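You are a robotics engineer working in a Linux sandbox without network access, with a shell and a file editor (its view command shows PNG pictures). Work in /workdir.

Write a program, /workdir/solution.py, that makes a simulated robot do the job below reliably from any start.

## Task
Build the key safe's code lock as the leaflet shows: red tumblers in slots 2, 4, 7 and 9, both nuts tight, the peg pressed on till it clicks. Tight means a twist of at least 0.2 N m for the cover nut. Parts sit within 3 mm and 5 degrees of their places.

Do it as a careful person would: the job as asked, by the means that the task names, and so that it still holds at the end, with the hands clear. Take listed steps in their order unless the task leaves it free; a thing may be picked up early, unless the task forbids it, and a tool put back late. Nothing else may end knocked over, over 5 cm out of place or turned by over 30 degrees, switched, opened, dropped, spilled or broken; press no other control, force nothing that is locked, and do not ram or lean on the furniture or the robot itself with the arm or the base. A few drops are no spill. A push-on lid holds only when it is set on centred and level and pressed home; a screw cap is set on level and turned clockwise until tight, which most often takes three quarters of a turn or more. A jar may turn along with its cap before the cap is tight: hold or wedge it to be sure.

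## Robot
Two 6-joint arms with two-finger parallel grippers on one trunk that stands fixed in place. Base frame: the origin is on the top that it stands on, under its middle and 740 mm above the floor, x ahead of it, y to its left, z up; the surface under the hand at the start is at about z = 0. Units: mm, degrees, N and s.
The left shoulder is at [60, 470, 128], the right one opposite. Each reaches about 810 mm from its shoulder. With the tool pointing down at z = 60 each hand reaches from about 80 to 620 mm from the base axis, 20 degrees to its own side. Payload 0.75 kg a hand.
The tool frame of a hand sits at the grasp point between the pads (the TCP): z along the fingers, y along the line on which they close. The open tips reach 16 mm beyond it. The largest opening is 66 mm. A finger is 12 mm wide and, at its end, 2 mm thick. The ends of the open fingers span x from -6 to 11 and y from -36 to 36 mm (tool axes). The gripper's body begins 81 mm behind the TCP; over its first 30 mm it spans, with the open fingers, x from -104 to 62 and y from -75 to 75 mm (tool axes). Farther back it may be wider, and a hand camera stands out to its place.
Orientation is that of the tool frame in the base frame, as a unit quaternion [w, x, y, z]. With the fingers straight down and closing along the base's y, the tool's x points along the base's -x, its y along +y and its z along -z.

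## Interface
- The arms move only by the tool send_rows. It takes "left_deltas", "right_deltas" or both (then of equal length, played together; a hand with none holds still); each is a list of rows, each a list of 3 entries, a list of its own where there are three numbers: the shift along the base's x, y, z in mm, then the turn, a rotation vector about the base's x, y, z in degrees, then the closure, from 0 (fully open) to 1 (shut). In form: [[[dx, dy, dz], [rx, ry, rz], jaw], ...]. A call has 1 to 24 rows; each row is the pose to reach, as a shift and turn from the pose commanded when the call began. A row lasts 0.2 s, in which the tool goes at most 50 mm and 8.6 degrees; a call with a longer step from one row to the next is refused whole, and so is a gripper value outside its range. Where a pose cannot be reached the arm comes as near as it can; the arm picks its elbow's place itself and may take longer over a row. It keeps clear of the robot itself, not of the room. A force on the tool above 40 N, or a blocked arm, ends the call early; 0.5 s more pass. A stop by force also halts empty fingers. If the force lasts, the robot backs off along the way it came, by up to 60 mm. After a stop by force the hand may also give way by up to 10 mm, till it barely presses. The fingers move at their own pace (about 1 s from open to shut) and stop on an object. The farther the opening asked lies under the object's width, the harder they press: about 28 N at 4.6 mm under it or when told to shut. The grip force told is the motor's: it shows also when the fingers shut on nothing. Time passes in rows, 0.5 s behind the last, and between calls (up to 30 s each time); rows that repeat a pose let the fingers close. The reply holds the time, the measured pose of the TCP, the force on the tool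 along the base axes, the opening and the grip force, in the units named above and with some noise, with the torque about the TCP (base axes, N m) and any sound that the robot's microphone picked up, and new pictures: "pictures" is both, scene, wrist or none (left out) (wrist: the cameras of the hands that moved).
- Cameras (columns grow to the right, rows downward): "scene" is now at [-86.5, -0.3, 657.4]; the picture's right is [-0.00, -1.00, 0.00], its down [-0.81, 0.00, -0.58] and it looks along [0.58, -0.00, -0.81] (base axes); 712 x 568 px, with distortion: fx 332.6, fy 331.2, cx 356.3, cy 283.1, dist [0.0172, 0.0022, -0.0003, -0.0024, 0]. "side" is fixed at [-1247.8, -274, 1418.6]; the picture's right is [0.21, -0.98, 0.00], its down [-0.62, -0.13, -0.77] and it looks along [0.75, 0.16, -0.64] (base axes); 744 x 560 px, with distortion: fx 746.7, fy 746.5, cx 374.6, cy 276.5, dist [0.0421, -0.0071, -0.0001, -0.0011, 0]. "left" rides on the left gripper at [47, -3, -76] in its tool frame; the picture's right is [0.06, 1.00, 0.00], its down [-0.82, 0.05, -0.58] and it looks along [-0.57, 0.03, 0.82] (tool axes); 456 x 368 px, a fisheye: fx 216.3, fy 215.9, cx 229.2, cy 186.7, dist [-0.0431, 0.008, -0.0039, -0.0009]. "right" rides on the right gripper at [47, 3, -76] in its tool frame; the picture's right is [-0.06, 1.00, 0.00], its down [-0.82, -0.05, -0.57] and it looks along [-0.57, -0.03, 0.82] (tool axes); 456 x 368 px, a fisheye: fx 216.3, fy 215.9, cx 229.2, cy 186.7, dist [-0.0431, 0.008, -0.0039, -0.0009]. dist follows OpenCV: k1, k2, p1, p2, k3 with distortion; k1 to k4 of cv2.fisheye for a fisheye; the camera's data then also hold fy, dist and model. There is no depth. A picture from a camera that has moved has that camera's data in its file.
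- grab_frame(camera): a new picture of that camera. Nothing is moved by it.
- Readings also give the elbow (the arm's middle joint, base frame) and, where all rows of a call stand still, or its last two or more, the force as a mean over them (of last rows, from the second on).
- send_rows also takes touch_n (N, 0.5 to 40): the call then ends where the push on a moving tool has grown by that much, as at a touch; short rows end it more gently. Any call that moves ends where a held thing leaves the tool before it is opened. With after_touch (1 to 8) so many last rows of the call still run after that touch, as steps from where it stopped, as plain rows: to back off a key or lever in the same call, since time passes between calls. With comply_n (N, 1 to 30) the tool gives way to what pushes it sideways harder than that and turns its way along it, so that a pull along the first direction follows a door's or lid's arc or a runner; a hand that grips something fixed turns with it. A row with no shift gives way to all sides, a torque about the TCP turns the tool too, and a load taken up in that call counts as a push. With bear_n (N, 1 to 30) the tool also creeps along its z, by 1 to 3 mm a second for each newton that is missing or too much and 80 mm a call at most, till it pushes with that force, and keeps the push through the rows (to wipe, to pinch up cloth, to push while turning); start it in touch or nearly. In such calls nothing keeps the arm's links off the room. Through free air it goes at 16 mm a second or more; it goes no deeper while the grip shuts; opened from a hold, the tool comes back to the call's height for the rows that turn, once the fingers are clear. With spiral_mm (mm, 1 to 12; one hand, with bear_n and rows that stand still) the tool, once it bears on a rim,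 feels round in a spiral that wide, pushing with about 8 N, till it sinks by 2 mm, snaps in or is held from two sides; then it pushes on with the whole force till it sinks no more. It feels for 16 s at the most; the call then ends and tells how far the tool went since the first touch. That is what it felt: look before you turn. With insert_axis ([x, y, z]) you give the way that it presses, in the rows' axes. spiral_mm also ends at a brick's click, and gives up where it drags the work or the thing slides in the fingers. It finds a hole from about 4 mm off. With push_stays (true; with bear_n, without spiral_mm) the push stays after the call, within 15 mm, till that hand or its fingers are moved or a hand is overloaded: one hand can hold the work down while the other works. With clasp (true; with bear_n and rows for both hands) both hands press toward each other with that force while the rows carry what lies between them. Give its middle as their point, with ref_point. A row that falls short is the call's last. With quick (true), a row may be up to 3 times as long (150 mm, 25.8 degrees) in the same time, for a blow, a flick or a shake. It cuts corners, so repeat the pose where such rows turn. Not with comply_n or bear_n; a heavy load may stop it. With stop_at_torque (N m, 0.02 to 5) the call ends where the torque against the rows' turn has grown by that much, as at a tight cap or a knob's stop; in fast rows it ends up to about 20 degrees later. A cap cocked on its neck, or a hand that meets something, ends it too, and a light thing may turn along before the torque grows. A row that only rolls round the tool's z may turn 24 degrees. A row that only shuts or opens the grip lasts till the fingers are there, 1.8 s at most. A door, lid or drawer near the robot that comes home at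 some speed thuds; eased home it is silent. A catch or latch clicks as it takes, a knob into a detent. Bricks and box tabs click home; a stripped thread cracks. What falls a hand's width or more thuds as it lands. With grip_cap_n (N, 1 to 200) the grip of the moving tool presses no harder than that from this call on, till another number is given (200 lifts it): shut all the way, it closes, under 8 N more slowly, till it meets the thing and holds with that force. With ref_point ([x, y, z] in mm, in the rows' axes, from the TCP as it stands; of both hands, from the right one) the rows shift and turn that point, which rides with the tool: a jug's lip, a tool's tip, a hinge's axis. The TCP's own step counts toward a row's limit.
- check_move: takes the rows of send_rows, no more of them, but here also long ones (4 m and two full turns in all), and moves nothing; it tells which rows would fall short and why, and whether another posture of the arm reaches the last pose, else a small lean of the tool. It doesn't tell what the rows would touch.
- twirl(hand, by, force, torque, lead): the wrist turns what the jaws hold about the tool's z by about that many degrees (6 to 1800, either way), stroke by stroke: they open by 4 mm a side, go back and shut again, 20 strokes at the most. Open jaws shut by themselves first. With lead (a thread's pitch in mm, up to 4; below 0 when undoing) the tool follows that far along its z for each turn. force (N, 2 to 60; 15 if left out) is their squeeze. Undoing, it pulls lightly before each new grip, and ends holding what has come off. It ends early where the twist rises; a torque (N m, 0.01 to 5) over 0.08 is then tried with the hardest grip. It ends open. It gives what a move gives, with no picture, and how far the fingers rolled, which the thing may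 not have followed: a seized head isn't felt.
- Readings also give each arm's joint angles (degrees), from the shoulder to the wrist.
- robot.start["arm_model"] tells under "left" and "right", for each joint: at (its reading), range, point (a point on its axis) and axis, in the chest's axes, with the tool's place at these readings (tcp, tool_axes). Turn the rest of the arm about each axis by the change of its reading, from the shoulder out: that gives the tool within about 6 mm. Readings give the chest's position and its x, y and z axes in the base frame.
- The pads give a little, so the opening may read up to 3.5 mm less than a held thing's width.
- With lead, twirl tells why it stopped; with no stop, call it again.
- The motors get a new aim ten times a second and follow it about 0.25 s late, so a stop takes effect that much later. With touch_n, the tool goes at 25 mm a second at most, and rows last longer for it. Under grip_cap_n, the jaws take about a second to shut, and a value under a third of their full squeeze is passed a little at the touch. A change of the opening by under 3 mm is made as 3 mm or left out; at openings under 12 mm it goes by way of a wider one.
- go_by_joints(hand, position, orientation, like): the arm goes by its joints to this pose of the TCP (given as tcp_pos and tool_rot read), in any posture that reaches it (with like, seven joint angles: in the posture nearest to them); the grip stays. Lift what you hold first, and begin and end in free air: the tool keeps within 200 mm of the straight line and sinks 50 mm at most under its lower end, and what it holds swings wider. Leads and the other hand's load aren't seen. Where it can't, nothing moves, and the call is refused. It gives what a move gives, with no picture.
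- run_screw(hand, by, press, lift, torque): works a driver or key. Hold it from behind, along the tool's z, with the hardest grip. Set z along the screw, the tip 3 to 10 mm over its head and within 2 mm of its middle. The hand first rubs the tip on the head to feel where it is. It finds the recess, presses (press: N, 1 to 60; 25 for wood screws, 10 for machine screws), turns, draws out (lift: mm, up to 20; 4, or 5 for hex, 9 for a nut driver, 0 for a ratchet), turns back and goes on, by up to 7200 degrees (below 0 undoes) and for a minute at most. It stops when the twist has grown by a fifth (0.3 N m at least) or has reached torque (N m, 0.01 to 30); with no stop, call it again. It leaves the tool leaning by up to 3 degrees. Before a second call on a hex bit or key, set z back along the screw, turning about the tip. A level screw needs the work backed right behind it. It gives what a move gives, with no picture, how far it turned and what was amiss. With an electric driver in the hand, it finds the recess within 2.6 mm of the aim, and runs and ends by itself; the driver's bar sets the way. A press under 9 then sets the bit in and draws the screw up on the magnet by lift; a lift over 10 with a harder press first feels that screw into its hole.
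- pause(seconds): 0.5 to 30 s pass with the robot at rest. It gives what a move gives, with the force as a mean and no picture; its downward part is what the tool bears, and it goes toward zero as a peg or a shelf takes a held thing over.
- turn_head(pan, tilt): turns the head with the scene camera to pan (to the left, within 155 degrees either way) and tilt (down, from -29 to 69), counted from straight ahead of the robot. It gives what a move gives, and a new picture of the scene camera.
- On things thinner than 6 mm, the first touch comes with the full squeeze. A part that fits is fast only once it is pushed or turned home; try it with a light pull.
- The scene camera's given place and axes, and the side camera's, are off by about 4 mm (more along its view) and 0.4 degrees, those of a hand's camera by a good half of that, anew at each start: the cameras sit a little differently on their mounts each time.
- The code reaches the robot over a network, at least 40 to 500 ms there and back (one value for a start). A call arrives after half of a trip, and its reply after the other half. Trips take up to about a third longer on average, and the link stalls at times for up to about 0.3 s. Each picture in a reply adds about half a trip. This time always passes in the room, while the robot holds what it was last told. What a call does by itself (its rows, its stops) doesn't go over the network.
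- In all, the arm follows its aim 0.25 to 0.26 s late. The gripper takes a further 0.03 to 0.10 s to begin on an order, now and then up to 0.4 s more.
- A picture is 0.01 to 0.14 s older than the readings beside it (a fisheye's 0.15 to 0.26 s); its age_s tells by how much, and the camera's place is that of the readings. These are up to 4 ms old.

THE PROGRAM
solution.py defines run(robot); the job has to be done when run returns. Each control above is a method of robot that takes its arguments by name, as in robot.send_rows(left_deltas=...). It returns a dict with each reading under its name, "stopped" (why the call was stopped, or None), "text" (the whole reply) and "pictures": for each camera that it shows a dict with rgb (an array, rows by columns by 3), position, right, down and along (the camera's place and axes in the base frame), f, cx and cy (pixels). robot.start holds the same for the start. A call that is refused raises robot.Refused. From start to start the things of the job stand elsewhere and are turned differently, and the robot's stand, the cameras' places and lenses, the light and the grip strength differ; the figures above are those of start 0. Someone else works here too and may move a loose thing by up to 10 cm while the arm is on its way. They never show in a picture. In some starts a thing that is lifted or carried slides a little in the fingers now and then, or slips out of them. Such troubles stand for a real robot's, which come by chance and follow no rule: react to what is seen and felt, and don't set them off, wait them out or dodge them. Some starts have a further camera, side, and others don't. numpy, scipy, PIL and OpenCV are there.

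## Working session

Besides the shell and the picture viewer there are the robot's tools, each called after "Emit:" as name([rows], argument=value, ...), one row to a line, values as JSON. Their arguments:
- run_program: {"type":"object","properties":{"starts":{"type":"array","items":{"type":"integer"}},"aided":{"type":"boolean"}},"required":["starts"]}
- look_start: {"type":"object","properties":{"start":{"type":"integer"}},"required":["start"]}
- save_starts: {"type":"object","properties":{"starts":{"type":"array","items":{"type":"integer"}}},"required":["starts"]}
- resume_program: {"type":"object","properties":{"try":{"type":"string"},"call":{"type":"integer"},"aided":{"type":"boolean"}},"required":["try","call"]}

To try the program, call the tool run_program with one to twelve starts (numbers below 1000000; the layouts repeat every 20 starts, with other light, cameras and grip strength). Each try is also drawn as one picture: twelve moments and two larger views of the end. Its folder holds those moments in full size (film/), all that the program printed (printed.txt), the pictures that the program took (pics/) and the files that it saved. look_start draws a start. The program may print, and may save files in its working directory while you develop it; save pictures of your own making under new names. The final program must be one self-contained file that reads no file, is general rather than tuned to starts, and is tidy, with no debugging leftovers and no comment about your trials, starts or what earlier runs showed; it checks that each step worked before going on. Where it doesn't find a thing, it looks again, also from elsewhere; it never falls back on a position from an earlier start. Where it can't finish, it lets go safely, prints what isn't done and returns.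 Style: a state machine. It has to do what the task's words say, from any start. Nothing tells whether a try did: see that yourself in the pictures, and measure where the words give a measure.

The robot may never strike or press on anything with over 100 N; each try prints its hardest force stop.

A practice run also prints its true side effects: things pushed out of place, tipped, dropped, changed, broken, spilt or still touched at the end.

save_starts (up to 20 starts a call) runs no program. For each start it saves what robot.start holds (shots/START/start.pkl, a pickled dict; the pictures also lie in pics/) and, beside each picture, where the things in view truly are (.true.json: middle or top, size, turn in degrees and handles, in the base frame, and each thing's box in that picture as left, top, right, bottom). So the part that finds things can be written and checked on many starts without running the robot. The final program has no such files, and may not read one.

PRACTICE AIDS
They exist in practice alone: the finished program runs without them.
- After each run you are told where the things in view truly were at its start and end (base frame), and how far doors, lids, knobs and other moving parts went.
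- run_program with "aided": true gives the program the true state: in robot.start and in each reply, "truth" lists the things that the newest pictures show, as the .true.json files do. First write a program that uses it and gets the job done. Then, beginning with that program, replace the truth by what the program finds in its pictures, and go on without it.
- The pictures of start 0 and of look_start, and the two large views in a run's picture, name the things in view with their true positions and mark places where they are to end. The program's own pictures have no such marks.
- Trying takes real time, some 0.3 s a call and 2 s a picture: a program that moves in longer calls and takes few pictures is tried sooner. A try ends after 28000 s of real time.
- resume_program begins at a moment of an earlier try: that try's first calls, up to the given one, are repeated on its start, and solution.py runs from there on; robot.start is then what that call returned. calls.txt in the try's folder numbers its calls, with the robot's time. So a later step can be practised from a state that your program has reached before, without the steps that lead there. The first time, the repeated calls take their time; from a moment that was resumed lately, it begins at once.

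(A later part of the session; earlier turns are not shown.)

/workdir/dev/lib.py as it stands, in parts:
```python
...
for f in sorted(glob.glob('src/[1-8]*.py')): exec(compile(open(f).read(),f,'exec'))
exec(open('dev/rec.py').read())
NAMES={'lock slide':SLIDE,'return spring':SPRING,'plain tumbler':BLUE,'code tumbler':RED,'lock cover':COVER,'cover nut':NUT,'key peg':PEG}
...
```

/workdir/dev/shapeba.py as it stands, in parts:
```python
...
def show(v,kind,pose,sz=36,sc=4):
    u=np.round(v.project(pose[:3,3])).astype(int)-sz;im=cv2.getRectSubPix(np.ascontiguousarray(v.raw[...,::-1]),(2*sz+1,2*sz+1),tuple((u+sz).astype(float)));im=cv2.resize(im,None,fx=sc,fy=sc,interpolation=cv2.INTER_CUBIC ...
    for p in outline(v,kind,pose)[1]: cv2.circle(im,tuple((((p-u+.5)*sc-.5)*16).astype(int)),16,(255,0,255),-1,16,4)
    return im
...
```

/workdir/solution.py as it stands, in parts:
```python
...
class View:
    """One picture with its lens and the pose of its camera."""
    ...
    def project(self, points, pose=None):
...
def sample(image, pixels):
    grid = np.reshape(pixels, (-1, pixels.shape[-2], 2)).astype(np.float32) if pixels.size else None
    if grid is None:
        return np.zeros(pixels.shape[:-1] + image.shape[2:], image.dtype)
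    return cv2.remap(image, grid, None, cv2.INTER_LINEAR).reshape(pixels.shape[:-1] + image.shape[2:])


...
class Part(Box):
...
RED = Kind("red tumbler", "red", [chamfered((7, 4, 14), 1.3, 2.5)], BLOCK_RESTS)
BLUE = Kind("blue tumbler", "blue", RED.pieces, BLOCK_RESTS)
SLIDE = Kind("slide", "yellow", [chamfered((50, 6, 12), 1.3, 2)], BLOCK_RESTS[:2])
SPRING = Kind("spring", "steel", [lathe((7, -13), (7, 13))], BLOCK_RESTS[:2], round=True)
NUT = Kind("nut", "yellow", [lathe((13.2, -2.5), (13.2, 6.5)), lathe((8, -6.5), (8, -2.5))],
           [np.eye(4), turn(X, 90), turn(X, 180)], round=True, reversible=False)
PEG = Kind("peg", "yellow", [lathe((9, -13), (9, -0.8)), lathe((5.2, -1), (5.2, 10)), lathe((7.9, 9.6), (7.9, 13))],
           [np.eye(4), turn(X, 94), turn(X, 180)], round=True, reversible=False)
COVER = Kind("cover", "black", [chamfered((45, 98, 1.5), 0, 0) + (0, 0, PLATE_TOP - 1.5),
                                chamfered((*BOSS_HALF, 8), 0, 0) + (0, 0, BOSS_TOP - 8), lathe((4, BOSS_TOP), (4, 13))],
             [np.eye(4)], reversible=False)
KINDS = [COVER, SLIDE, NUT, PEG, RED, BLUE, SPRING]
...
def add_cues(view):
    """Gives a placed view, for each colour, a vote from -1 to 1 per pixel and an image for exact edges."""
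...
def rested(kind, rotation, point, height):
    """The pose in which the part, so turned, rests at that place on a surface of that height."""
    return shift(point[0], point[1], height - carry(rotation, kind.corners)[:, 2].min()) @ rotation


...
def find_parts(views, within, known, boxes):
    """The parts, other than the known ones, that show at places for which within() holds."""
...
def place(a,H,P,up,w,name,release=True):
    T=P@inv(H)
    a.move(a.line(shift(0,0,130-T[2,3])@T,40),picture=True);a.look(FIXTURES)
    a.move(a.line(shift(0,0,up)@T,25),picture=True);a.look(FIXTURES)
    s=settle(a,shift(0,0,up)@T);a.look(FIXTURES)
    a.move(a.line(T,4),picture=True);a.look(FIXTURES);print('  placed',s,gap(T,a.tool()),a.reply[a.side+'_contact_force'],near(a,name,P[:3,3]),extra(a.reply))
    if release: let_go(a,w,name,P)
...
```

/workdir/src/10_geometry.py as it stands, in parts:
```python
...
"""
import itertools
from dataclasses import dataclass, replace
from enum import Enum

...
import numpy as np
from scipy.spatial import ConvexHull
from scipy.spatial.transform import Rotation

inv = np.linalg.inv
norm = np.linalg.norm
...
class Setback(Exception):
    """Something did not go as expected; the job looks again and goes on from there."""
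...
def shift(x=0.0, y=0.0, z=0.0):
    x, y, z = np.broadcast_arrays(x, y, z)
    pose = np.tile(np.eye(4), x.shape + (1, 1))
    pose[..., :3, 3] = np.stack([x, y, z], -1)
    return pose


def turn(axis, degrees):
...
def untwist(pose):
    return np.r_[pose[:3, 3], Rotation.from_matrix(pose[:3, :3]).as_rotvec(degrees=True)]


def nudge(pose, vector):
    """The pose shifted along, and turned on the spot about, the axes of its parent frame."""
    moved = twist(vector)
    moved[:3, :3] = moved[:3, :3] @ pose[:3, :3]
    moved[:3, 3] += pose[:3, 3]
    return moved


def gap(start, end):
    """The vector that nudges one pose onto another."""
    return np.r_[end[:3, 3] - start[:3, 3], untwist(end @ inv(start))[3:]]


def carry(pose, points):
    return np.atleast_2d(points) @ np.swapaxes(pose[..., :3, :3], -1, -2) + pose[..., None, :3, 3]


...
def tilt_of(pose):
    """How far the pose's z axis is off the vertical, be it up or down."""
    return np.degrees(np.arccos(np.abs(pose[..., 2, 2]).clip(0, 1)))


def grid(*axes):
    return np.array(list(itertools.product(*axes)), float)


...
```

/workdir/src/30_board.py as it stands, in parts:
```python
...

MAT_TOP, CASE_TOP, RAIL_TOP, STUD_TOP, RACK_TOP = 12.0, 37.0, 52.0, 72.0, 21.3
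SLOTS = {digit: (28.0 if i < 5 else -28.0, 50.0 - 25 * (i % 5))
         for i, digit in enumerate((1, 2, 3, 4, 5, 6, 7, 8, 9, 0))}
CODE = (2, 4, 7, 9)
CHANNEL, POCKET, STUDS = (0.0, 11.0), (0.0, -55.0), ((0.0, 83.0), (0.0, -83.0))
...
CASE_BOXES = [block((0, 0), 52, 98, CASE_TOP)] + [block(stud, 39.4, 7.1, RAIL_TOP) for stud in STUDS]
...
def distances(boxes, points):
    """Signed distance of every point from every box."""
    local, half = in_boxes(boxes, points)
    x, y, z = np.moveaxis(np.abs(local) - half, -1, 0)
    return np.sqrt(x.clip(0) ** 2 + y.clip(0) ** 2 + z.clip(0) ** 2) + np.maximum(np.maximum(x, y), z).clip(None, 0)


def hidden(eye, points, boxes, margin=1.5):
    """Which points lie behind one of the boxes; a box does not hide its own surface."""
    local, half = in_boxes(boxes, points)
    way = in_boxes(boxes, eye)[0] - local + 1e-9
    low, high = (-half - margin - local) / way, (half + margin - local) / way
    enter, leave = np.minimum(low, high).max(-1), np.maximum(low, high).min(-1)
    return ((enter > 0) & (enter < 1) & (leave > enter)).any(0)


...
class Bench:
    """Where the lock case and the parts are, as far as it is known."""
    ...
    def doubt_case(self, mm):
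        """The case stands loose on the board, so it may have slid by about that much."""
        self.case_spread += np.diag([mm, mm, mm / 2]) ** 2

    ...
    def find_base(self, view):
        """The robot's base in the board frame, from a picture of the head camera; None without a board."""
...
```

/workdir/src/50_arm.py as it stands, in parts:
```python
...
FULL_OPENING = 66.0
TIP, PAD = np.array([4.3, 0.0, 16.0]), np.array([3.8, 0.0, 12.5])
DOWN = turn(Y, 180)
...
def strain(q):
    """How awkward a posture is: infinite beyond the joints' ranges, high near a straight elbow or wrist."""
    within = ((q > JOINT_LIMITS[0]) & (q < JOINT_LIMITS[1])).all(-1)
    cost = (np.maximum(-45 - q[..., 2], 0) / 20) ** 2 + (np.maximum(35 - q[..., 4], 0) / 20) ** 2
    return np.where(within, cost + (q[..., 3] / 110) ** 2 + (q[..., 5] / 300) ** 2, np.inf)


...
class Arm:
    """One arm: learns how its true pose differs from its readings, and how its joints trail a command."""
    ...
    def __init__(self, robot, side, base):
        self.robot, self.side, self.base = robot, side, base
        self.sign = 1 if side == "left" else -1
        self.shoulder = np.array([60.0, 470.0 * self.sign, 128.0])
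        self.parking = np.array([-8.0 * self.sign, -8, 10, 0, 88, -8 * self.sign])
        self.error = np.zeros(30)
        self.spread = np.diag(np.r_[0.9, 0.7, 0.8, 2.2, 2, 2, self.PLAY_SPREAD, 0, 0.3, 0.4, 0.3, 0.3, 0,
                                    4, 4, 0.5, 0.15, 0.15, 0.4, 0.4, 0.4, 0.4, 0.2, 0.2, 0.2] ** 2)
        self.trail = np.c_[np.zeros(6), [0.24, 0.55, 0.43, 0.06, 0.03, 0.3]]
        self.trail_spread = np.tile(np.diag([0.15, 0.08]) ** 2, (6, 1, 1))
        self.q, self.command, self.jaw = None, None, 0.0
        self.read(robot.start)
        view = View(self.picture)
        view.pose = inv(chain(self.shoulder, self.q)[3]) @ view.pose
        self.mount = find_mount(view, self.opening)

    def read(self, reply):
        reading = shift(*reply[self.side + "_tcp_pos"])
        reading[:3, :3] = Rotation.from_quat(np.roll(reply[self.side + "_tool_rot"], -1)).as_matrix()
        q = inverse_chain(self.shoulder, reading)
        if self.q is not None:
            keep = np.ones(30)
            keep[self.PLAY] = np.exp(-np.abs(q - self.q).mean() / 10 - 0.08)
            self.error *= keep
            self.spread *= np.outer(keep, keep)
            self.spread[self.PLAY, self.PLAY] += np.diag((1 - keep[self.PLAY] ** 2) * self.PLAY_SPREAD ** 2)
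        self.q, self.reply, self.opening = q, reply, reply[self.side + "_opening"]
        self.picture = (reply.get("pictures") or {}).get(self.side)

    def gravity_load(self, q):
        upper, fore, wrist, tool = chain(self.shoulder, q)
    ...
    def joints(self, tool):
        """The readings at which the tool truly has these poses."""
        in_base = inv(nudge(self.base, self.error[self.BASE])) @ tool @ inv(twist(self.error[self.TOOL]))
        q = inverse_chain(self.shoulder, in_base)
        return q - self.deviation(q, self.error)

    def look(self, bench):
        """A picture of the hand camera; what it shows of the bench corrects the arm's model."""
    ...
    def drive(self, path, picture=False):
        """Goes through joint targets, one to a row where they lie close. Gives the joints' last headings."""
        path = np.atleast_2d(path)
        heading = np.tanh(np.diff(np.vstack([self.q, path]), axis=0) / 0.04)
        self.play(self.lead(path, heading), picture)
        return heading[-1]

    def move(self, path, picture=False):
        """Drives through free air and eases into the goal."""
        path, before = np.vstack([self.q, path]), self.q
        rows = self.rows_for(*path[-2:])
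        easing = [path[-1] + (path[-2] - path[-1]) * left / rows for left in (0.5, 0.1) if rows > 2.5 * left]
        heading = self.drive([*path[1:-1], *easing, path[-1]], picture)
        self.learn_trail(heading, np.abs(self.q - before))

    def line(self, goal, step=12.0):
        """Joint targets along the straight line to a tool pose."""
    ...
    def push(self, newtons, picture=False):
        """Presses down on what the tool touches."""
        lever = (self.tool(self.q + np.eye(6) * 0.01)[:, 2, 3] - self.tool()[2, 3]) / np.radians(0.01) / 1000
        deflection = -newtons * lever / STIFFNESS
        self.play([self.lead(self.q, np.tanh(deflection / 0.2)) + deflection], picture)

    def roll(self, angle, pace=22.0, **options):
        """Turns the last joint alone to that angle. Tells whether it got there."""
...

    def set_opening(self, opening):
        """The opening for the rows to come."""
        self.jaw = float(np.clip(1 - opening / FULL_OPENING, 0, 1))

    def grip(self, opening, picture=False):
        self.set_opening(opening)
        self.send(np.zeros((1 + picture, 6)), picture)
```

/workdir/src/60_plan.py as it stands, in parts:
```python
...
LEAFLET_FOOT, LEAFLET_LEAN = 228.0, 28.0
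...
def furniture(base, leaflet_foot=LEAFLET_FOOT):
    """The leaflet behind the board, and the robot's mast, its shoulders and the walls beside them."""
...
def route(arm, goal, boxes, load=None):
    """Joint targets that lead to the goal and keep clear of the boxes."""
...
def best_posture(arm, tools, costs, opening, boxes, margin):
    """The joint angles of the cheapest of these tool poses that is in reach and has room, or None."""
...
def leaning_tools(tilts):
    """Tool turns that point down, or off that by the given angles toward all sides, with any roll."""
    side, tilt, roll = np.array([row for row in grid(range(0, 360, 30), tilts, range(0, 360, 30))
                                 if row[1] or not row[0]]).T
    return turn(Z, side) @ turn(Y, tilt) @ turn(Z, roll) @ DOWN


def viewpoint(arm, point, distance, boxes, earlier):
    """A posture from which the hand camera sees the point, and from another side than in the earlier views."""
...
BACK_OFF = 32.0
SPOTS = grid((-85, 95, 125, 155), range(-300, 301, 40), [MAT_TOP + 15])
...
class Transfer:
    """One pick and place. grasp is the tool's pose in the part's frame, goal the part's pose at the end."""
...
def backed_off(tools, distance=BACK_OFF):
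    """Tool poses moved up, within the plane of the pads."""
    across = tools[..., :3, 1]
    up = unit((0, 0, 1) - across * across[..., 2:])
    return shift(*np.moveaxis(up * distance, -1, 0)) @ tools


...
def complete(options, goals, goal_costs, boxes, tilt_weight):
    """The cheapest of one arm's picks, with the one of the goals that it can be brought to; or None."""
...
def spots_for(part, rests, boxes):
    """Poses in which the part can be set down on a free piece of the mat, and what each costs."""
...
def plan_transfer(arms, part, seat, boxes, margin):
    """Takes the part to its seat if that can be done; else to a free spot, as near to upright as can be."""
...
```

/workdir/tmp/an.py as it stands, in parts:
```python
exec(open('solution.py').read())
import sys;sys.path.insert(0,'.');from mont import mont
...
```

```bash
cd /workdir && python - <<'EOF'
import re
p='src/10_geometry.py';s=open(p).read()
s=s.replace("from scipy.spatial import ConvexHull\n","")
s=s.replace('''def grid(*axes):''','''def in_axes_of(pose, spread):
    """Six nudges of these sizes, along and about the pose's own axes."""
    return np.diag(spread) @ np.kron(np.eye(2), pose[:3, :3].T)


def grid(*axes):''')
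open(p,'w').write(s)
p='src/30_board.py';s=open(p).read()
s=s.replace('''    """Which points lie behind one of the boxes; a box does not hide its own surface."""''','''    """Which points lie behind or deep in one of the boxes; a box does not hide its own surface."""''')
s=s.replace('''    return ((enter > 0) & (enter < 1) & (leave > enter)).any(0)''','''    return ((enter > 0) & (enter < 1) & (leave > enter) | (np.abs(local) < half - 1.5).all(-1)).any(0)''')
open(p,'w').write(s)
p='src/50_arm.py';s=open(p).read()
s=s.replace('''        self.q, self.command, self.jaw = None, None, 0.0
''','''        self.q, self.command, self.jaw, self.clicked = None, None, 0.0, False
''')
s=s.replace('''        self.picture = (reply.get("pictures") or {}).get(self.side)
''','''        self.picture = (reply.get("pictures") or {}).get(self.side)
        self.clicked |= bool(re.search("heard:.*(snap|click)", reply.get("text", "")))
''')
open(p,'w').write(s)
p='src/10_geometry.py';s=open(p).read()
s=s.replace("import itertools\n","import itertools\nimport re\n");open(p,'w').write(s)
EOF
cat > src/70_job.py <<'EOF'


# ---------------------------------------------------------------- the job

@dataclass(eq=False)
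class Step:
    """One part to build in. seat is where it comes to rest by its weight, in the case's frame.

    It meets the rim at entry above that, is let go at release, and is then screwed or pressed on by home.
    """
    name: str
    kind: Kind
    seat: np.ndarray
    entry: float = 13.0
    release: float = 3.0
    home: float = 0.0
    part: Part = None
    done: bool = False
    attempts: int = 0


def leaflet_steps():
    digits = sorted(SLOTS, key=lambda digit: digit not in CODE)
    return [Step("slide", SLIDE, shift(*CHANNEL, 36) @ turn(Z, 90)),
            Step("spring", SPRING, shift(*POCKET, 37)),
            *(Step(f"tumbler {digit}", RED if digit in CODE else BLUE, shift(*SLOTS[digit], 38)) for digit in digits),
            Step("cover", COVER, shift(0, 0, 67), 18, 0.5),
            Step("left nut", NUT, shift(*STUDS[0], 70), 8.5, 0, 6),
            Step("right nut", NUT, shift(*STUDS[1], 70), 8.5, 0, 6),
            Step("peg", PEG, shift(0, 0, 88), 5, 0, 2)]


State = Enum("State", "WAKE SURVEY CHOOSE SEARCH INSPECT PLAN PICK SEAT SET_DOWN CHECK SCREW TIGHTEN PRESS "
                      "RECOVER FINISH END")

MAX_ATTEMPTS, MAX_SETBACKS = 25, 80
HEAD_TURNS = ((0, 55), (25, 50), (-25, 50), (0, 35), (0, 68))
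SEARCH_POINTS = grid((-150, -20, 110, 210), np.linspace(-390, 390, 7), [15])
STILL = np.diag([2, 2, 0.4, 0.7, 0.7, 4])
IN_SEAT = np.diag([0.5, 0.5, 3, 1.5, 1.5, 2])
GRIPPED, SLID = (0.8, 0.3, 0.5, 0.7, 2.5, 1), (4, 0.3, 4, 0.7, 15, 1)
NUT_OPENING, STROKE, RUN_DOWN_TORQUE, TIGHT_TORQUE = 36.0, 150.0, 0.1, 0.3
HOLD_FORCE, PRESS_FORCES, PRESS_LIMIT = 15.0, range(6, 35, 3), 35.0


class Job:
    """The state machine. Each state is the method of its name, which returns the next state."""

    def __init__(self, robot):
        self.robot, self.bench, self.steps = robot, Bench(), leaflet_steps()
        self.arms, self.base, self.head = [], None, None
        self.part, self.transfer, self.held, self.held_anchor = None, None, None, None
        self.blanks, self.tried, self.unsearched = [], [], []
        self.leaflet_foot = LEAFLET_FOOT

    def run(self):
        state, setbacks = State.WAKE, 0
        while state is not State.END:
            try:
                state = getattr(self, state.name.lower())()
            except (Setback, self.robot.Refused) as trouble:
                print(f"{state.name.lower()}: {trouble}")
                setbacks += 1
                state = State.RECOVER if setbacks < MAX_SETBACKS and self.arms else State.FINISH

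    @property
    def step(self):
        return next((step for step in self.steps if not step.done), None)

    # ------------------------------------------------------------ moving and looking

    def obstacles(self, *but):
        return self.bench.boxes(*but) + furniture(self.base, self.leaflet_foot)

    def loose_parts(self):
        return [part for part in self.bench.parts if not part.seated]

    def seat_pose(self, height=0.0):
        return shift(0, 0, height) @ self.bench.case @ self.step.seat

    def on_table(self, points):
        """Which places are in front of the leaflet and clear of the robot's mast and shoulders."""
        x, y, _ = carry(inv(self.base), points).T
        return ((points[:, 0] < 240) & (np.abs(points[:, 1]) < 480) & (x > 30)
                & (np.hypot(x, y) > 55) & (np.hypot(x - 60, np.abs(y) - 470) > 115))

    def on_case(self, part):
        return (np.abs(carry(inv(self.bench.case), part.centre)[0, :2]) < CASE_BOXES[0].half[:2]).all()

    def arms_by_distance(self, point):
        return sorted(self.arms, key=lambda arm: norm(carry(self.base, arm.shoulder) - point))

    def park(self, arm):
        if np.abs(arm.q - arm.parking).max() > 4:
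            arm.set_opening(FULL_OPENING)
            arm.move(route(arm, arm.parking, self.obstacles()))

    def travel(self, arm, q):
        """Takes the empty hand to that posture, with the other one out of the way, and looks."""
        self.park(self.arms[arm is self.arms[0]])
        arm.move(route(arm, q, self.obstacles()), picture=True)
        return arm.look(self.bench)

    def retreat(self, arm, picture=False):
        height = max(BACK_OFF, 75 - carry(arm.tool(), TIP)[0, 2])
        arm.move(arm.line(backed_off(arm.tool(), height)), picture)

    def views_of(self, point, distance, earlier=()):
        """Two close views of the point from different sides; none where no hand gets there."""
        for arm, further in itertools.product(self.arms_by_distance(point), (0, 40)):
            views = []
            while len(views) < 2:
                q = viewpoint(arm, point, distance + further, self.obstacles(), [*earlier, *views])
                if q is None:
                    break
                arm.set_opening(FULL_OPENING)
                views.append(self.travel(arm, q))
            if views:
                return views
        return []

    def missing_kinds(self):
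        return [kind for kind in KINDS if any(step.kind is kind and not step.part for step in self.steps)]

    def find_anew(self, views, point, radius):
        """Replaces what is known of the loose parts around the point by what the views show."""
        def within(points):
            shown = np.any([sample(view.clear, view.project(points)) for view in views], 0)
            return shown & (norm((points - point)[:, :2], axis=1) < radius) & self.on_table(points)

        kinds = [kind for kind in self.missing_kinds() if kind is not COVER or self.step.kind is COVER]
        kept = [part for part in self.bench.parts
                if part.seated or part.kind not in kinds or not within(part.centre[None])[0]]
        self.bench.parts = list(kept)
        find_parts(self.bench, views, within, kinds)
        return self.bench.parts[len(kept):]

    # ------------------------------------------------------------ finding the next part

    def wake(self):
        """Finds the board and the hands' true poses."""
        view = View(self.robot.start["pictures"]["scene"])
        self.base = self.bench.find_base(view)
        for pan, tilt in HEAD_TURNS:
            if self.base is None:
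                view = View(self.robot.turn_head(pan=pan, tilt=tilt)["pictures"]["scene"])
                self.base = self.bench.find_base(view)
        if self.base is None:
            print("the work board is not in sight")
            return State.FINISH
        self.head = view.pose
        self.arms = [Arm(self.robot, side, self.base) for side in ("left", "right")]
        for arm in self.arms:
            arm.look(self.bench)
        return State.SURVEY

    def survey(self):
        """With the arms aside, the head camera shows roughly where the loose parts are."""
        if not self.step:
            return State.FINISH
        for arm in self.arms:
            self.park(arm)
        view = View(self.robot.grab_frame(camera="scene")["pictures"]["scene"])
        view.pose = self.head
        self.bench.parts = [part for part in self.bench.parts if part.exact]
        find_parts(self.bench, [add_cues(view)], self.on_table, self.missing_kinds())
        kept = []
        for part in sorted(self.bench.parts, key=lambda part: (not part.exact, -part.score)):
            blank = any(other.kind.colour == part.kind.colour and norm(other.centre - part.centre) < 20
                        for other in self.blanks)
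            surplus = part.kind in (SPRING, COVER) and any(other.kind is part.kind for other in kept)
            if part.exact or not (blank or surplus):
                kept.append(part)
        self.bench.parts = kept
        return State.CHOOSE

    def choose(self):
        """Takes up the leaflet's next step. A stray part on the lock case comes first."""
        step = self.step
        step.attempts += 1
        if step.attempts > MAX_ATTEMPTS:
            return State.FINISH
        if step.part:
            return State.CHECK

        def effort(part):
            tries = sum(norm(point - part.centre) < 15 for point in self.tried)
            return (2 * tries + 3 * (part.kind is not step.kind) + (tilt_of(part.pose) > 20) - 20 * self.on_case(part)
                    + norm(part.centre - self.seat_pose()[:3, 3]) / 200)

        candidates = [part for part in self.loose_parts() if part.kind is step.kind or self.on_case(part)
                      or part.kind.colour == step.kind.colour and not part.exact]
        if not candidates:
            return State.SEARCH
        self.part = min(candidates, key=effort)
        self.tried.append(self.part.centre)
        return State.INSPECT

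    def search(self):
        """Goes over the table with the hand cameras, outward from where the last part was seen."""
        last = self.part.centre if self.part else np.zeros(3)
        if not self.unsearched:
            self.blanks, self.unsearched = [], list(SEARCH_POINTS[self.on_table(SEARCH_POINTS)])
        self.unsearched.sort(key=lambda point: -norm(point - last))
        while self.unsearched:
            point = self.unsearched.pop()
            views = self.views_of(point, 110)
            if views and any(part.kind is self.step.kind for part in self.find_anew(views, point, 100)):
                return State.CHOOSE
        self.step.attempts += MAX_ATTEMPTS // 3
        return State.SURVEY

    def inspect(self):
        """Measures the chosen part and its neighbours from close by."""
        rough, earlier = self.part, []
        size = max(rough.kind.half.max(), 25)
        for _ in range(2):
            views = self.views_of(rough.centre, 50 + 0.6 * size, earlier)
            earlier += views
            found = self.find_anew(views, rough.centre, 55 + 0.8 * size) if views else []
            found = [part for part in found if part.kind.colour == rough.kind.colour]
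            self.part = min(found, key=lambda part: norm(part.centre - rough.centre) - 30 * part.score, default=rough)
            if not found or self.part.exact:
                break
        if not (found and self.part.exact and norm(self.part.centre - rough.centre) < 1.5 * size):
            self.blanks.append(rough)
            rough.exact = False
            return State.SURVEY
        return State.PLAN if self.part.kind is self.step.kind or self.on_case(self.part) else State.CHOOSE

    def plan(self):
        """Finds a grasp for the part, or for a neighbour that is in the way."""
        part = self.part
        touch = carry(part.pose, part.kind.corners) @ (1, 0, -np.tan(np.radians(LEAFLET_LEAN)))
        self.leaflet_foot = max(self.leaflet_foot, touch.max())
        neighbours = [other for other in self.loose_parts() if other.exact and 0 < norm(other.centre - part.centre) < 60]
        for margin, other in itertools.product((2.5, 1, -0.5), [part, *neighbours]):
            seat = self.seat_pose(self.step.release) if other.kind is self.step.kind else None
            self.transfer = plan_transfer(self.arms, other, seat, self.obstacles(other), margin)
            if self.transfer:
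                self.part = other
                return State.PICK
        raise Setback(f"no room to take the {part.kind.name}")

    # ------------------------------------------------------------ carrying it

    def follow_part(self, view):
        part = self.part
        pose, score = refine([view], part.kind, part.pose, self.bench.boxes(part), STILL, (7, 4, 2, 2))
        if score < 0.3:
            raise Setback(f"the {part.kind.name} is not where it was")
        if part.kind.round:
            pose = pose @ turn(Z, -untwist(inv(part.pose) @ pose)[5])
        part.pose = pose

    def is_holding(self):
        return -4 < self.transfer.arm.opening - self.transfer.width < 2

    def watch_load(self):
        """Looks at the part in the fingers, where it may have slid or turned."""
        arm, part = self.transfer.arm, self.part
        part.pose = arm.tool() @ self.held
        if not self.is_holding():
            raise Setback(f"the {part.kind.name} has slipped")
        view, tool, boxes = arm.look(self.bench), arm.tool(), self.bench.boxes(part)
        part.pose, score = refine([view], part.kind, tool @ self.held_anchor, boxes, in_axes_of(tool, GRIPPED))
        slid, slid_score = refine([view], part.kind, part.pose, boxes, in_axes_of(tool, SLID), (14, 9, 5, 3, 2, 2))
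        if slid_score > score + 0.12:
            part.pose, self.held_anchor = slid, inv(tool) @ slid
        self.held = inv(tool) @ part.pose

    def bring(self, pose):
        """Carries the part through free air to that pose."""
        arm = self.transfer.arm
        q = arm.joints(pose @ inv(self.held))
        if not np.isfinite(strain(0.97 * q)):
            raise Setback("the place is out of reach")
        arm.move(route(arm, q, self.obstacles(self.part), carry(self.held, self.part.kind.corners)), picture=True)
        self.watch_load()

    def ease(self, pose):
        arm = self.transfer.arm
        arm.move(arm.line(pose @ inv(self.held)), picture=True)
        self.watch_load()

    def lower(self, pose, heights):
        """Lowers the part through these heights above the pose. Tells whether nothing held it up."""
        arm = self.transfer.arm
        for height in heights:
            arm.drive(arm.joints(shift(0, 0, height) @ pose @ inv(self.held)))
            if (arm.tool() @ self.held)[2, 3] - pose[2, 3] > height + 2.2:
                return False
        return True

    def let_go(self):
        self.transfer.arm.grip(self.transfer.width + 8)
        self.part.pose, self.held = self.transfer.arm.tool() @ self.held, None
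        self.retreat(self.transfer.arm)

    def pick(self):
        """Grips the part, looking at it on the way down, and lifts it."""
        transfer, arm, part = self.transfer, self.transfer.arm, self.part
        part.exact, planned = False, inv(transfer.grasp)
        arm.set_opening(transfer.opening)
        self.follow_part(self.travel(arm, arm.joints(backed_off(part.pose @ transfer.grasp))))
        for attempt in range(4):
            if attempt:
                arm.move(arm.line(backed_off(part.pose @ transfer.grasp, 7)))
            arm.move(arm.line(part.pose @ transfer.grasp, 8), picture=True)
            self.follow_part(arm.look(self.bench))
            if norm(gap(planned, inv(arm.tool()) @ part.pose)[:3]) < 1.8 + 0.5 * attempt:
                break
        else:
            raise Setback(f"the fingers do not get round the {part.kind.name}")
        arm.grip(0)
        self.held = self.held_anchor = nudge(planned, gap(planned, inv(arm.tool()) @ part.pose) * (1, 0, 1, 0, 1, 0))
        if not self.is_holding():
            self.let_go()
            raise Setback(f"the grip missed the {part.kind.name}")
        arm.move(arm.line(backed_off(arm.tool())), picture=True)
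        self.watch_load()
        return State.SEAT if transfer.to_seat else State.SET_DOWN

    def seat(self):
        """Feels the part into its seat with light pecks, round the place where the camera sees the seat."""
        step, arm = self.step, self.transfer.arm
        facing = min(step.kind.symmetries, key=lambda pose: norm(gap(self.seat_pose() @ pose, self.transfer.goal)))
        heights = np.linspace(step.entry - 3, step.release, int((step.entry - step.release) / 3.5) + 1)
        self.bring(self.seat_pose(step.entry + 22) @ facing)
        self.ease(self.seat_pose(step.entry + 9) @ facing)
        arm.clicked = False
        for peck in range(16):
            aside = shift(*carry(turn(Z, 137.5 * peck), [0.5 * np.sqrt(peck), 0, 0])[0])
            self.ease(aside @ self.seat_pose(step.entry + 3) @ facing)
            if self.lower(aside @ self.seat_pose() @ facing, heights):
                self.watch_load()
                miss = gap(self.seat_pose(step.release) @ facing, self.part.pose)
                if norm(miss[:2]) < 2.5 and miss[2] < 3.5 and tilt_of(self.part.pose) < 10:
                    self.let_go()
                    step.part = self.part
                    return State.CHECK
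        self.ease(self.seat_pose(step.entry + 22) @ facing)
        self.bench.doubt_case(0.5)
        raise Setback(f"the {step.name} does not go in")

    def set_down(self):
        """Stands the part on a free piece of the mat, to take it anew."""
        goal = self.transfer.goal
        self.bring(shift(0, 0, 25) @ goal)
        self.ease(shift(0, 0, 5) @ goal)
        self.lower(goal, (1.5, -1))
        self.let_go()
        return State.INSPECT

    def check(self):
        """Looks whether the part sits in its seat."""
        step, part = self.step, self.step.part
        guess = self.seat_pose(part.centre[2] - step.seat[2, 3] if part.seated else 0)
        part.pose, part.seated, part.exact, step.part, self.part = guess, False, False, None, part
        views = self.views_of(part.centre, 55 + 0.6 * part.kind.half.max())
        pose, score = refine(views, part.kind, guess, self.bench.boxes(part), IN_SEAT, (7, 4, 2, 2))
        miss = gap(self.seat_pose(), pose)
        if score < 0.35 or norm(miss[:2]) > 2.5 or not -step.home - 2.5 < miss[2] < 2.5 or tilt_of(pose) > 5:
            print(f"the {step.name} does not sit right")
            return State.INSPECT
        part.pose = self.seat_pose(np.clip(miss[2], -step.home, 0))
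        part.seated, part.exact, step.part, self.tried, self.unsearched = True, True, part, [], []
        step.done = not step.home
        return {NUT: State.SCREW, PEG: State.PRESS}.get(step.kind, State.SURVEY)

    # ------------------------------------------------------------ making it fast

    def round_nut(self, arm, roll, height=0.0, offset=0.0):
        """The posture with the upright fingers beside the nut, which lies that far off the wrist's axis."""
        centre = np.r_[self.seat_pose()[:2, 3], self.step.part.centre[2] + height]
        q = np.r_[arm.joints(shift(*centre) @ DOWN @ shift(0, 0, -PAD[2]))[:5], roll]
        return arm.joints(arm.tool(q) @ shift(-offset))

    def follow_nut(self, view):
        """How far the nut has still to go down."""
        step, nut = self.step, self.step.part
        guess = self.seat_pose(nut.centre[2] - step.seat[2, 3])
        pose, score = refine([view], NUT, guess, self.bench.boxes(nut), np.diag([0.2, 0.2, 2, 1, 1, 1]), (5, 3, 2, 2))
        if score < 0.3:
            raise Setback("the nut is not on its stud")
        sunk = np.clip(step.seat[2, 3] - pose[2, 3], 0, step.home)
        nut.pose = self.seat_pose(-sunk)
        return step.home - sunk

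    def grip_nut(self, arm):
        arm.grip(0)
        if not -4 < arm.opening - NUT.pinches[0].width < 2:
            raise Setback("the grip missed the nut")

    def screw(self):
        """Runs the nut down in strokes of the wrist till it bears on the cover."""
        arm = self.arms_by_distance(self.step.part.centre)[0]
        arm.set_opening(NUT_OPENING)
        self.travel(arm, self.round_nut(arm, -STROKE, 25))
        for _ in range(14):
            arm.move(self.round_nut(arm, -STROKE), picture=True)
            left = self.follow_nut(arm.look(self.bench))
            self.grip_nut(arm)
            arm.push(2)
            free = arm.roll(STROKE, 22 if left > 2 else 8, stop_at_torque=RUN_DOWN_TORQUE)
            arm.grip(NUT_OPENING)
            self.bench.doubt_case(0.1 if free else 1)
            if not free and left < 2:
                self.retreat(arm)
                return State.TIGHTEN
            arm.roll(-STROKE)
        raise Setback("the nut does not run down")

    def touch(self, arm, tools, *but):
        """Brings the shut fingertips down on a point, with the best of these tool poses."""
        arm.set_opening(0)
        above = shift(0, 0, 14) @ tools
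        q = best_posture(arm, above, 0, 0, self.obstacles(*but), 5)
        if q is None:
            raise Setback("no room to press")
        tool = shift(0, 0, -14) @ arm.tool(q)
        in_case = inv(self.bench.case) @ tool
        arm.move(route(arm, q, self.obstacles()), picture=True)
        for height in (4, -1.5):
            arm.look(self.bench)
            arm.move(arm.line(shift(0, 0, height) @ self.bench.case @ in_case, 5), picture=height > 0)

    def tighten(self):
        """One hand holds the lock down while the other twists the nut tight."""
        arm, helper = self.arms_by_distance(self.step.part.centre)
        self.travel(arm, self.round_nut(arm, -60, 25, PAD[0]))
        lean = turn(X, -30 * helper.sign) @ turn(Z, [0, 180, -90 * helper.sign]) @ DOWN @ shift(*-TIP)
        self.touch(helper, self.bench.case @ shift(-32, 62 * helper.sign, COVER_TOP) @ lean)
        helper.push(HOLD_FORCE)
        arm.move(self.round_nut(arm, -40, 0, PAD[0]))
        arm.roll(-35)
        friction = np.mean([arm.twisting(), arm.twisting()])
        self.grip_nut(arm)
        torque = 0
        for angle in range(-31, 50, 4):
            arm.roll(angle)
            torque = max(torque, arm.twisting() - friction)
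            if torque > TIGHT_TORQUE:
                break
        arm.grip(NUT_OPENING)
        self.bench.doubt_case(1)
        self.retreat(helper)
        self.park(helper)
        self.retreat(arm)
        if torque < 0.85 * TIGHT_TORQUE:
            raise Setback("the nut is not tight yet")
        self.step.done = True
        return State.SURVEY

    def press(self):
        """Presses the peg home with the shut fingertips, harder and harder till it clicks."""
        step, arm = self.step, self.transfer.arm
        self.park(self.arms[arm is self.arms[0]])
        self.touch(arm, self.seat_pose(PEG.half[2]) @ leaning_tools([0]) @ shift(*-TIP), step.part)
        for newtons in PRESS_FORCES:
            arm.push(newtons)
            if arm.clicked or norm(arm.reply[arm.side + "_contact_force"]) > PRESS_LIMIT:
                break
        self.retreat(arm)
        if not arm.clicked:
            raise Setback("the peg has not clicked")
        step.done = True
        return State.SURVEY

    # ------------------------------------------------------------ setbacks and the end

    def recover(self):
        """Frees the hands. A part that is still in the fingers is set down on the mat."""
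        if self.held is not None:
            arm, part = self.transfer.arm, self.part
            arm.grip(0)
            part.pose = arm.tool() @ self.held
            if arm.opening < 4:
                self.held = None
            else:
                self.retreat(arm)
                self.transfer = plan_set_down(replace(self.transfer, grasp=inv(self.held), width=arm.opening + 1),
                                              self.obstacles(part))
                return State.SET_DOWN
        self.free_hands()
        return State.SURVEY

    def free_hands(self):
        for arm in sorted(self.arms, key=lambda arm: arm.opening):
            if carry(arm.tool(), TIP)[0, 2] < 110:
                if arm.jaw == 1 and arm.opening > 4:
                    arm.grip(arm.opening + 9)
                self.retreat(arm)
            self.park(arm)

    def finish(self):
        """Takes the hands clear and tells what is not done."""
        try:
            self.free_hands()
        except (Setback, self.robot.Refused) as trouble:
            print(f"the hands are not parked: {trouble}")
        undone = [step.name for step in self.steps if not step.done]
        print("not done: " + ", ".join(undone) if undone else "the lock is built")
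        return State.END


def run(robot):
    Job(robot).run()
EOF
python - <<'EOF'
p='/workdir/src/30_board.py';s=open(p).read()
s=s.replace("MAT_TOP, CASE_TOP, RAIL_TOP, STUD_TOP, RACK_TOP = 12.0, 37.0, 52.0, 72.0, 21.3","MAT_TOP, RACK_TOP, CASE_TOP, RAIL_TOP, COVER_TOP, STUD_TOP = 12.0, 21.3, 37.0, 52.0, 58.0, 72.0")
open(p,'w').write(s)
p='/workdir/src/50_arm.py';s=open(p).read()
s=s.replace('''    def set_opening(self, opening):''','''    def twisting(self):
        """The torque with which the upright hand turns clockwise, its own friction included."""
        first = self.reply[self.side + "_moment"][2]
        self.read(self.robot.pause(seconds=0.5))
        return (first + self.reply[self.side + "_moment"][2]) / 2

    def set_opening(self, opening):''')
open(p,'w').write(s)
p='/workdir/src/60_plan.py';s=open(p).read()
s+='''

def plan_set_down(transfer, boxes):
    """A free spot for the part that is in the fingers: resting on a face if that can be done, else as it hangs."""
    part, transfer = transfer.part, replace(transfer, to_seat=False)
    hanging = shift(*-part.centre) @ part.pose
    for rests in [*part.kind.rests, [hanging]]:
        plan = complete([transfer], *spots_for(part, rests, boxes), boxes, 0.7)
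        if plan:
            return plan
    return replace(transfer, goal=rested(part.kind, hanging, SPOTS[distances(boxes[2:], SPOTS).min(0).argmax()], MAT_TOP))
'''
open(p,'w').write(s)
EOF
cat > dev/hook.py <<'EOF'
_N={'lock slide':SLIDE,'return spring':SPRING,'plain tumbler':BLUE,'code tumbler':RED,'lock cover':COVER,'cover nut':NUT,'key peg':PEG}
class _P(pickle.Pickler):
    def persistent_id(s,o):
        if isinstance(o,Kind): return o.name
        if isinstance(o,Rec): return 'robot'
class _U(pickle.Unpickler):
    def persistent_load(s,n): return s.robot if n=='robot' else [k for k in KINDS if k.name==n][0]
def _snap(job):
    parts=list({id(p):p for p in job.bench.parts+[job.part]+[s.part for s in job.steps]+job.blanks if p}.values())
    ix=lambda p:None if p is None else [id(x) for x in parts].index(id(p))
    t=job.transfer
    return dict(parts=[{**vars(p),'kind':p.kind.name} for p in parts],bench={**vars(job.bench),'parts':[ix(p) for p in job.bench.parts]},
      steps=[(ix(s.part),s.done,s.attempts) for s in job.steps],arms=[{k:v for k,v in vars(a).items() if k not in('robot','reply','picture')} for a in job.arms],
      part=ix(job.part),blanks=[ix(p) for p in job.blanks],transfer=t and {**vars(t),'arm':job.arms.index(t.arm),'part':None},
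      rest={k:v for k,v in vars(job).items() if k not in('robot','bench','steps','arms','part','blanks','transfer')})
def _restore(job,d,reply=None):
    parts=[Part(**{**p,'kind':[k for k in KINDS if k.name==p['kind']][0]}) for p in d['parts']];g=lambda i:None if i is None else parts[i]
    vars(job.bench).update(d['bench']);job.bench.parts=[g(i) for i in d['bench']['parts']]
    for s,(p,dn,at) in zip(job.steps,d['steps']): s.part,s.done,s.attempts=g(p),dn,at
    job.arms=[]
    for a in d['arms']:
        arm=Arm.__new__(Arm);vars(arm).update(a);arm.robot=job.robot;arm.reply=reply;arm.picture=None;job.arms.append(arm)
    job.part=g(d['part']);job.blanks=[g(i) for i in d['blanks']];vars(job).update(d['rest'])
    t=d['transfer'];job.transfer=t and Transfer(**{**t,'arm':job.arms[t['arm']],'part':job.part})
RESUME=None
def run(robot):
    global refine,print
    import builtins
    R=Rec(robot,RESUME);job=Job(R);F=open('trace.txt','w');T={'truth':[],'x0':None}
    def say(*a): builtins.print(*a,file=F,flush=True)
    print=lambda *a:say('!!',*a)
    def truth(kind,c):
        tr=R.truth
        for t in tr:
            if t['name']=='teal work board': T['x0']=np.array([t['centre'][0]-45,t['centre'][1],0])
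        m=[t for t in tr if _N.get(t['name']) is kind]
        if not m or T['x0'] is None: return ''
        t=min(m,key=lambda t:norm(t['centre']-T['x0']-c));return f"err{(c-(t['centre']-T['x0'])).round(1)} tt{t['tilt']}"
    f1=lambda x:np.round(x,1)
    def wrap(cls,name,after=None,before=None):
        f=getattr(cls,name)
        def g(s,*a,**k):
            if before: before(s,*a)
            r=f(s,*a,**k)
            if after: after(s,r,*a)
            return r
        setattr(cls,name,g)
    if RESUME:
        def wake(s):
            d=[o for n,k,o in load('/workdir/runs/'+RESUME[0]) if n=='note' and k=='state' and o['n']==RESUME[1]][0]
            _restore(s,d['snap'],robot.start);T['x0']=d['x0'];return State[RESUME[2] if len(RESUME)>2 else d['state']]
        Job.wake=wake
    for st in list(State)[:-1]:
        def before(s,st=st):
            R.note('state',state=st.name,n=R.n,snap=_snap(s),x0=T['x0']);t=s.transfer
            x=''
            if st is State.INSPECT: x=f'{s.part.kind.name} {f1(s.part.centre)}'
            if st is State.PICK: x=f'{t.arm.side} w{t.width} o{t.opening} c{t.cost:.1f} tilt {tilt_of(s.part.pose@t.grasp):.0f}/{tilt_of(t.goal@t.grasp):.0f} {"seat" if t.to_seat else "stage"} pad{f1(carry(t.grasp,PAD)[0])}'
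            say(f'{st.name} #{R.n} t{R.clock:.0f} [{s.step.name if s.step else ""}]',x)
        wrap(Job,st.name.lower(),before=before)
    def looked(a,v,b):
        R.note('view',n=R.n,side=a.side,pose=v.pose,clear=np.packbits(v.clear),case=b.case,tool=a.tool());v.n=R.n
    wrap(Arm,'look',looked)
    def reg0(b,v,*a): T['g']=v.pose.copy()
    def reg(b,r,v,*a):
        d=gap(T['g'],v.pose);p=norm(carry(v.pose,[0,0,110])-carry(T['g'],[0,0,110]))
        if r is None or p>1.5: say(f'  reg #{R.n}','NONE' if r is None else f'{p:.1f} {f1(d)}')
    wrap(Bench,'register',reg,reg0)
    wrap(Job,'find_anew',lambda s,r,*a:[say(f'  found #{R.n} {p.kind.name} {f1(p.centre)} t{tilt_of(p.pose):.0f} s{p.score:.2f}',truth(p.kind,p.centre)) for p in r])
    r0=refine
    def refine(views,kind,pose,*a):
        import sys
        p,sc=r0(views,kind,pose,*a);who=sys._getframe(1).f_code.co_name
        if who!='match':
            R.note('fit',who=who,views=[getattr(v,'n',0) for v in views],kind=kind.name,guess=pose,pose=p,score=sc);T.setdefault('sc',[]).append(sc)
            if who!='watch_load': say(f'  {who} #{R.n} d{f1(gap(pose,p))} s{sc:.2f}',truth(kind,p[:3,3]))
        return p,sc
    def watched(s,r):
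        say(f'  load #{R.n} h{f1(gap(inv(s.transfer.grasp),s.held))} s{T["sc"][-2]:.2f}/{T["sc"][-1]:.2f} o{s.transfer.arm.opening} seat{f1(gap(s.seat_pose(),s.part.pose)[:3])}',truth(s.part.kind,s.part.centre))
    wrap(Job,'watch_load',watched)
    wrap(Job,'lower',lambda s,r,pose,h:say(f'  lower {r} {f1(gap(s.seat_pose() if s.transfer.to_seat else pose,s.transfer.arm.tool()@s.held)[:3])} F{s.transfer.arm.reply[s.transfer.arm.side+"_contact_force"]}'))
    wrap(Arm,'push',lambda a,r,n:say(f'  push {n} tip{f1(carry(a.tool(),TIP)[0])} F{a.reply[a.side+"_contact_force"]} {extra(a.reply)}'))
    wrap(Arm,'roll',lambda a,r,n,*x:n!=-STROKE and say(f'  roll {n} {r} q{a.q[5]:.1f} M{a.reply[a.side+"_moment"][2]} o{a.opening}'))
    try: job.run()
    except Exception: say(traceback.format_exc());builtins.print(traceback.format_exc()[-500:])
    builtins.print('done',sum(s.done for s in job.steps),'calls',R.n,'attempts',[s.attempts for s in job.steps])
EOF
cat > dev/rec.py <<'EOF'
import pickle, time, traceback
np.set_printoptions(precision=2,suppress=True,linewidth=200,formatter={'float':lambda x:'%g'%round(x+0.0,2)})
def _pack(o):
    if not isinstance(o,dict) or not o.get('pictures'): return o
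    return {**o,'pictures':{c:{**p,'rgb':cv2.imencode('.png',np.asarray(p['rgb']),[16,1])[1]} for c,p in o['pictures'].items()}}
def unpack(p): return p if p['rgb'].ndim==3 else {**p,'rgb':cv2.imdecode(p['rgb'],1)}
class Rec:
    def __init__(s,r,resume=None): s.r=r;s.start=r.start;s.Refused=r.Refused;s.f=open('log.pkl','wb');s.n=resume[1] if resume else 0;s.clock=0;s.truth=r.start.get('truth') or [];s.dump('start',{},{**s.start,'n':s.n})
    def dump(s,n,k,o): pickle.dump((n,k,_pack(o)),s.f);s.f.flush()
    def note(s,tag,**k): s.dump('note',tag,k)
    def __getattr__(s,n):
        def f(**k):
            s.n+=1
            try: o=getattr(s.r,n)(**k)
            except s.Refused as e: s.dump(n,k,str(e));raise
            s.clock=o.get('clock',s.clock)
            if o.get('pictures'): s.truth=o.get('truth') or []
            s.dump(n,k,{**o,'n':s.n});return o
        return f
def extra(o):
    return ' | '.join(l for l in o['text'].split('\n') if not l.startswith(('clock','left_','right_','chest','head pan','left joints allow','right joints allow','stops so far','hardest press')))
def load(d):
    out=[];f=open(d+'/log.pkl','rb')
    while 1:
        try: out.append(pickle.load(f))
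        except Exception: return out
EOF
cat > build.sh <<'EOF'
#!/bin/bash
# usage: build.sh [final | RESUME-tuple]
cd /workdir
python - "$@" <<'PY'
import glob,sys
s='\n\n\n'.join(open(f).read().strip('\n') for f in sorted(glob.glob('src/*.py')))+'\n'
a=sys.argv[1:]
if a[:1]!=['final']:
    s+='\n'+open('dev/rec.py').read()+open('dev/hook.py').read()
    if a: s=s.replace('RESUME=None','RESUME='+a[0])
open('solution.py','w').write(s);compile(s,'s','exec')
PY
EOF
chmod +x build.sh; ./build.sh; df -h /workdir | tail -1; du -sh runs; python -m pyflakes solution.py 2>&1 | head
```

```text
/dev/vda        252G  2.3G   79G   3% /
791M	runs
python3.13: No module named pyflakes
```

```bash
cd /workdir && python - <<'EOF'
p='dev/hook.py';s=open(p).read()
s=s.replace("            x=''\n","            x=''\n            if eval(open('/workdir/dev/stop.txt').read(),dict(t=R.clock,job=s,state=st.name)): raise KeyboardInterrupt\n")
s=s.replace("    except Exception: say(","    except KeyboardInterrupt: say('STOPPED')\n    except Exception: say(")
open(p,'w').write(s)
EOF
echo "t>150" > dev/stop.txt; ./build.sh; ls runs/021_start0/pics | head -5
```

```text
144_right.json
144_right.png
145_scene.json
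145_scene.png
146_left.json
```

Emit:
run_program(starts=[0], aided=true)

```text
start 0: the program ran to its end; ended at 156 s after 79 calls; force stops 0; side effects: none; picture: runs/022_start0/film.png
truly, at the start (base frame, mm): lock slide middle [416.0, -181.0, 24.0], turned -24.0 degrees; return spring middle [397.0, 124.0, 25.0], turned 28.0 degrees; plain tumbler middle [329.0, 371.0, 4.0], turned 177.0 degrees; code tumbler middle [342.0, 250.0, 26.0], turned 65.0 degrees; plain tumbler middle [163.0, 331.0, 26.0], turned -99.0 degrees; code tumbler middle [245.0, 275.0, 26.0], turned -170.0 degrees; plain tumbler middle [259.0, 185.0, 26.0], turned -20.0 degrees; plain tumbler middle [206.0, 121.0, 26.0], turned -105.0 degrees; code tumbler middle [274.0, 224.0, 26.0], turned 156.0 degrees; plain tumbler middle [111.0, 283.0, 7.0], turned 96.0 degrees; code tumbler middle [238.0, 141.0, 26.0], turned -153.0 degrees; plain tumbler middle [289.0, 342.0, 26.0], turned 131.0 degrees; lock cover middle [225.0, -235.0, 33.0], turned -90.0 degrees; cover nut middle [401.0, 56.0, 19.0], turned -105.0 degrees; cover nut middle [418.0, -287.0, 19.0], turned 5.0 degrees; key peg middle [324.0, -144.0, 21.0], turned -3.0 degrees
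truly, at the end (base frame, mm): lock slide middle [255.0, 10.0, 36.0], turned 90.0 degrees; return spring middle [379.0, -18.0, 25.0], turned 21.0 degrees; plain tumbler middle [329.0, 371.0, 4.0], turned 177.0 degrees; code tumbler middle [342.0, 250.0, 26.0], turned 65.0 degrees; plain tumbler middle [163.0, 331.0, 26.0], turned -99.0 degrees; code tumbler middle [245.0, 275.0, 26.0], turned -170.0 degrees; plain tumbler middle [259.0, 185.0, 26.0], turned -20.0 degrees; plain tumbler middle [206.0, 121.0, 26.0], turned -105.0 degrees; code tumbler middle [274.0, 224.0, 26.0], turned 156.0 degrees; plain tumbler middle [111.0, 283.0, 7.0], turned 96.0 degrees; code tumbler middle [238.0, 141.0, 26.0], turned -153.0 degrees; plain tumbler middle [289.0, 342.0, 26.0], turned 131.0 degrees; lock cover middle [225.0, -235.0, 33.0], turned -90.0 degrees; cover nut middle [401.0, 56.0, 19.0], turned -105.0 degrees; cover nut middle [418.0, -287.0, 19.0], turned 5.0 degrees; key peg middle [324.0, -146.0, 21.0], turned -73.0 degrees
done 1 calls 79 attempts [1, 1, 0, 0, 0, 0, 0, 0, 0, 0, 0, 0, 0, 0, 0, 0]
```

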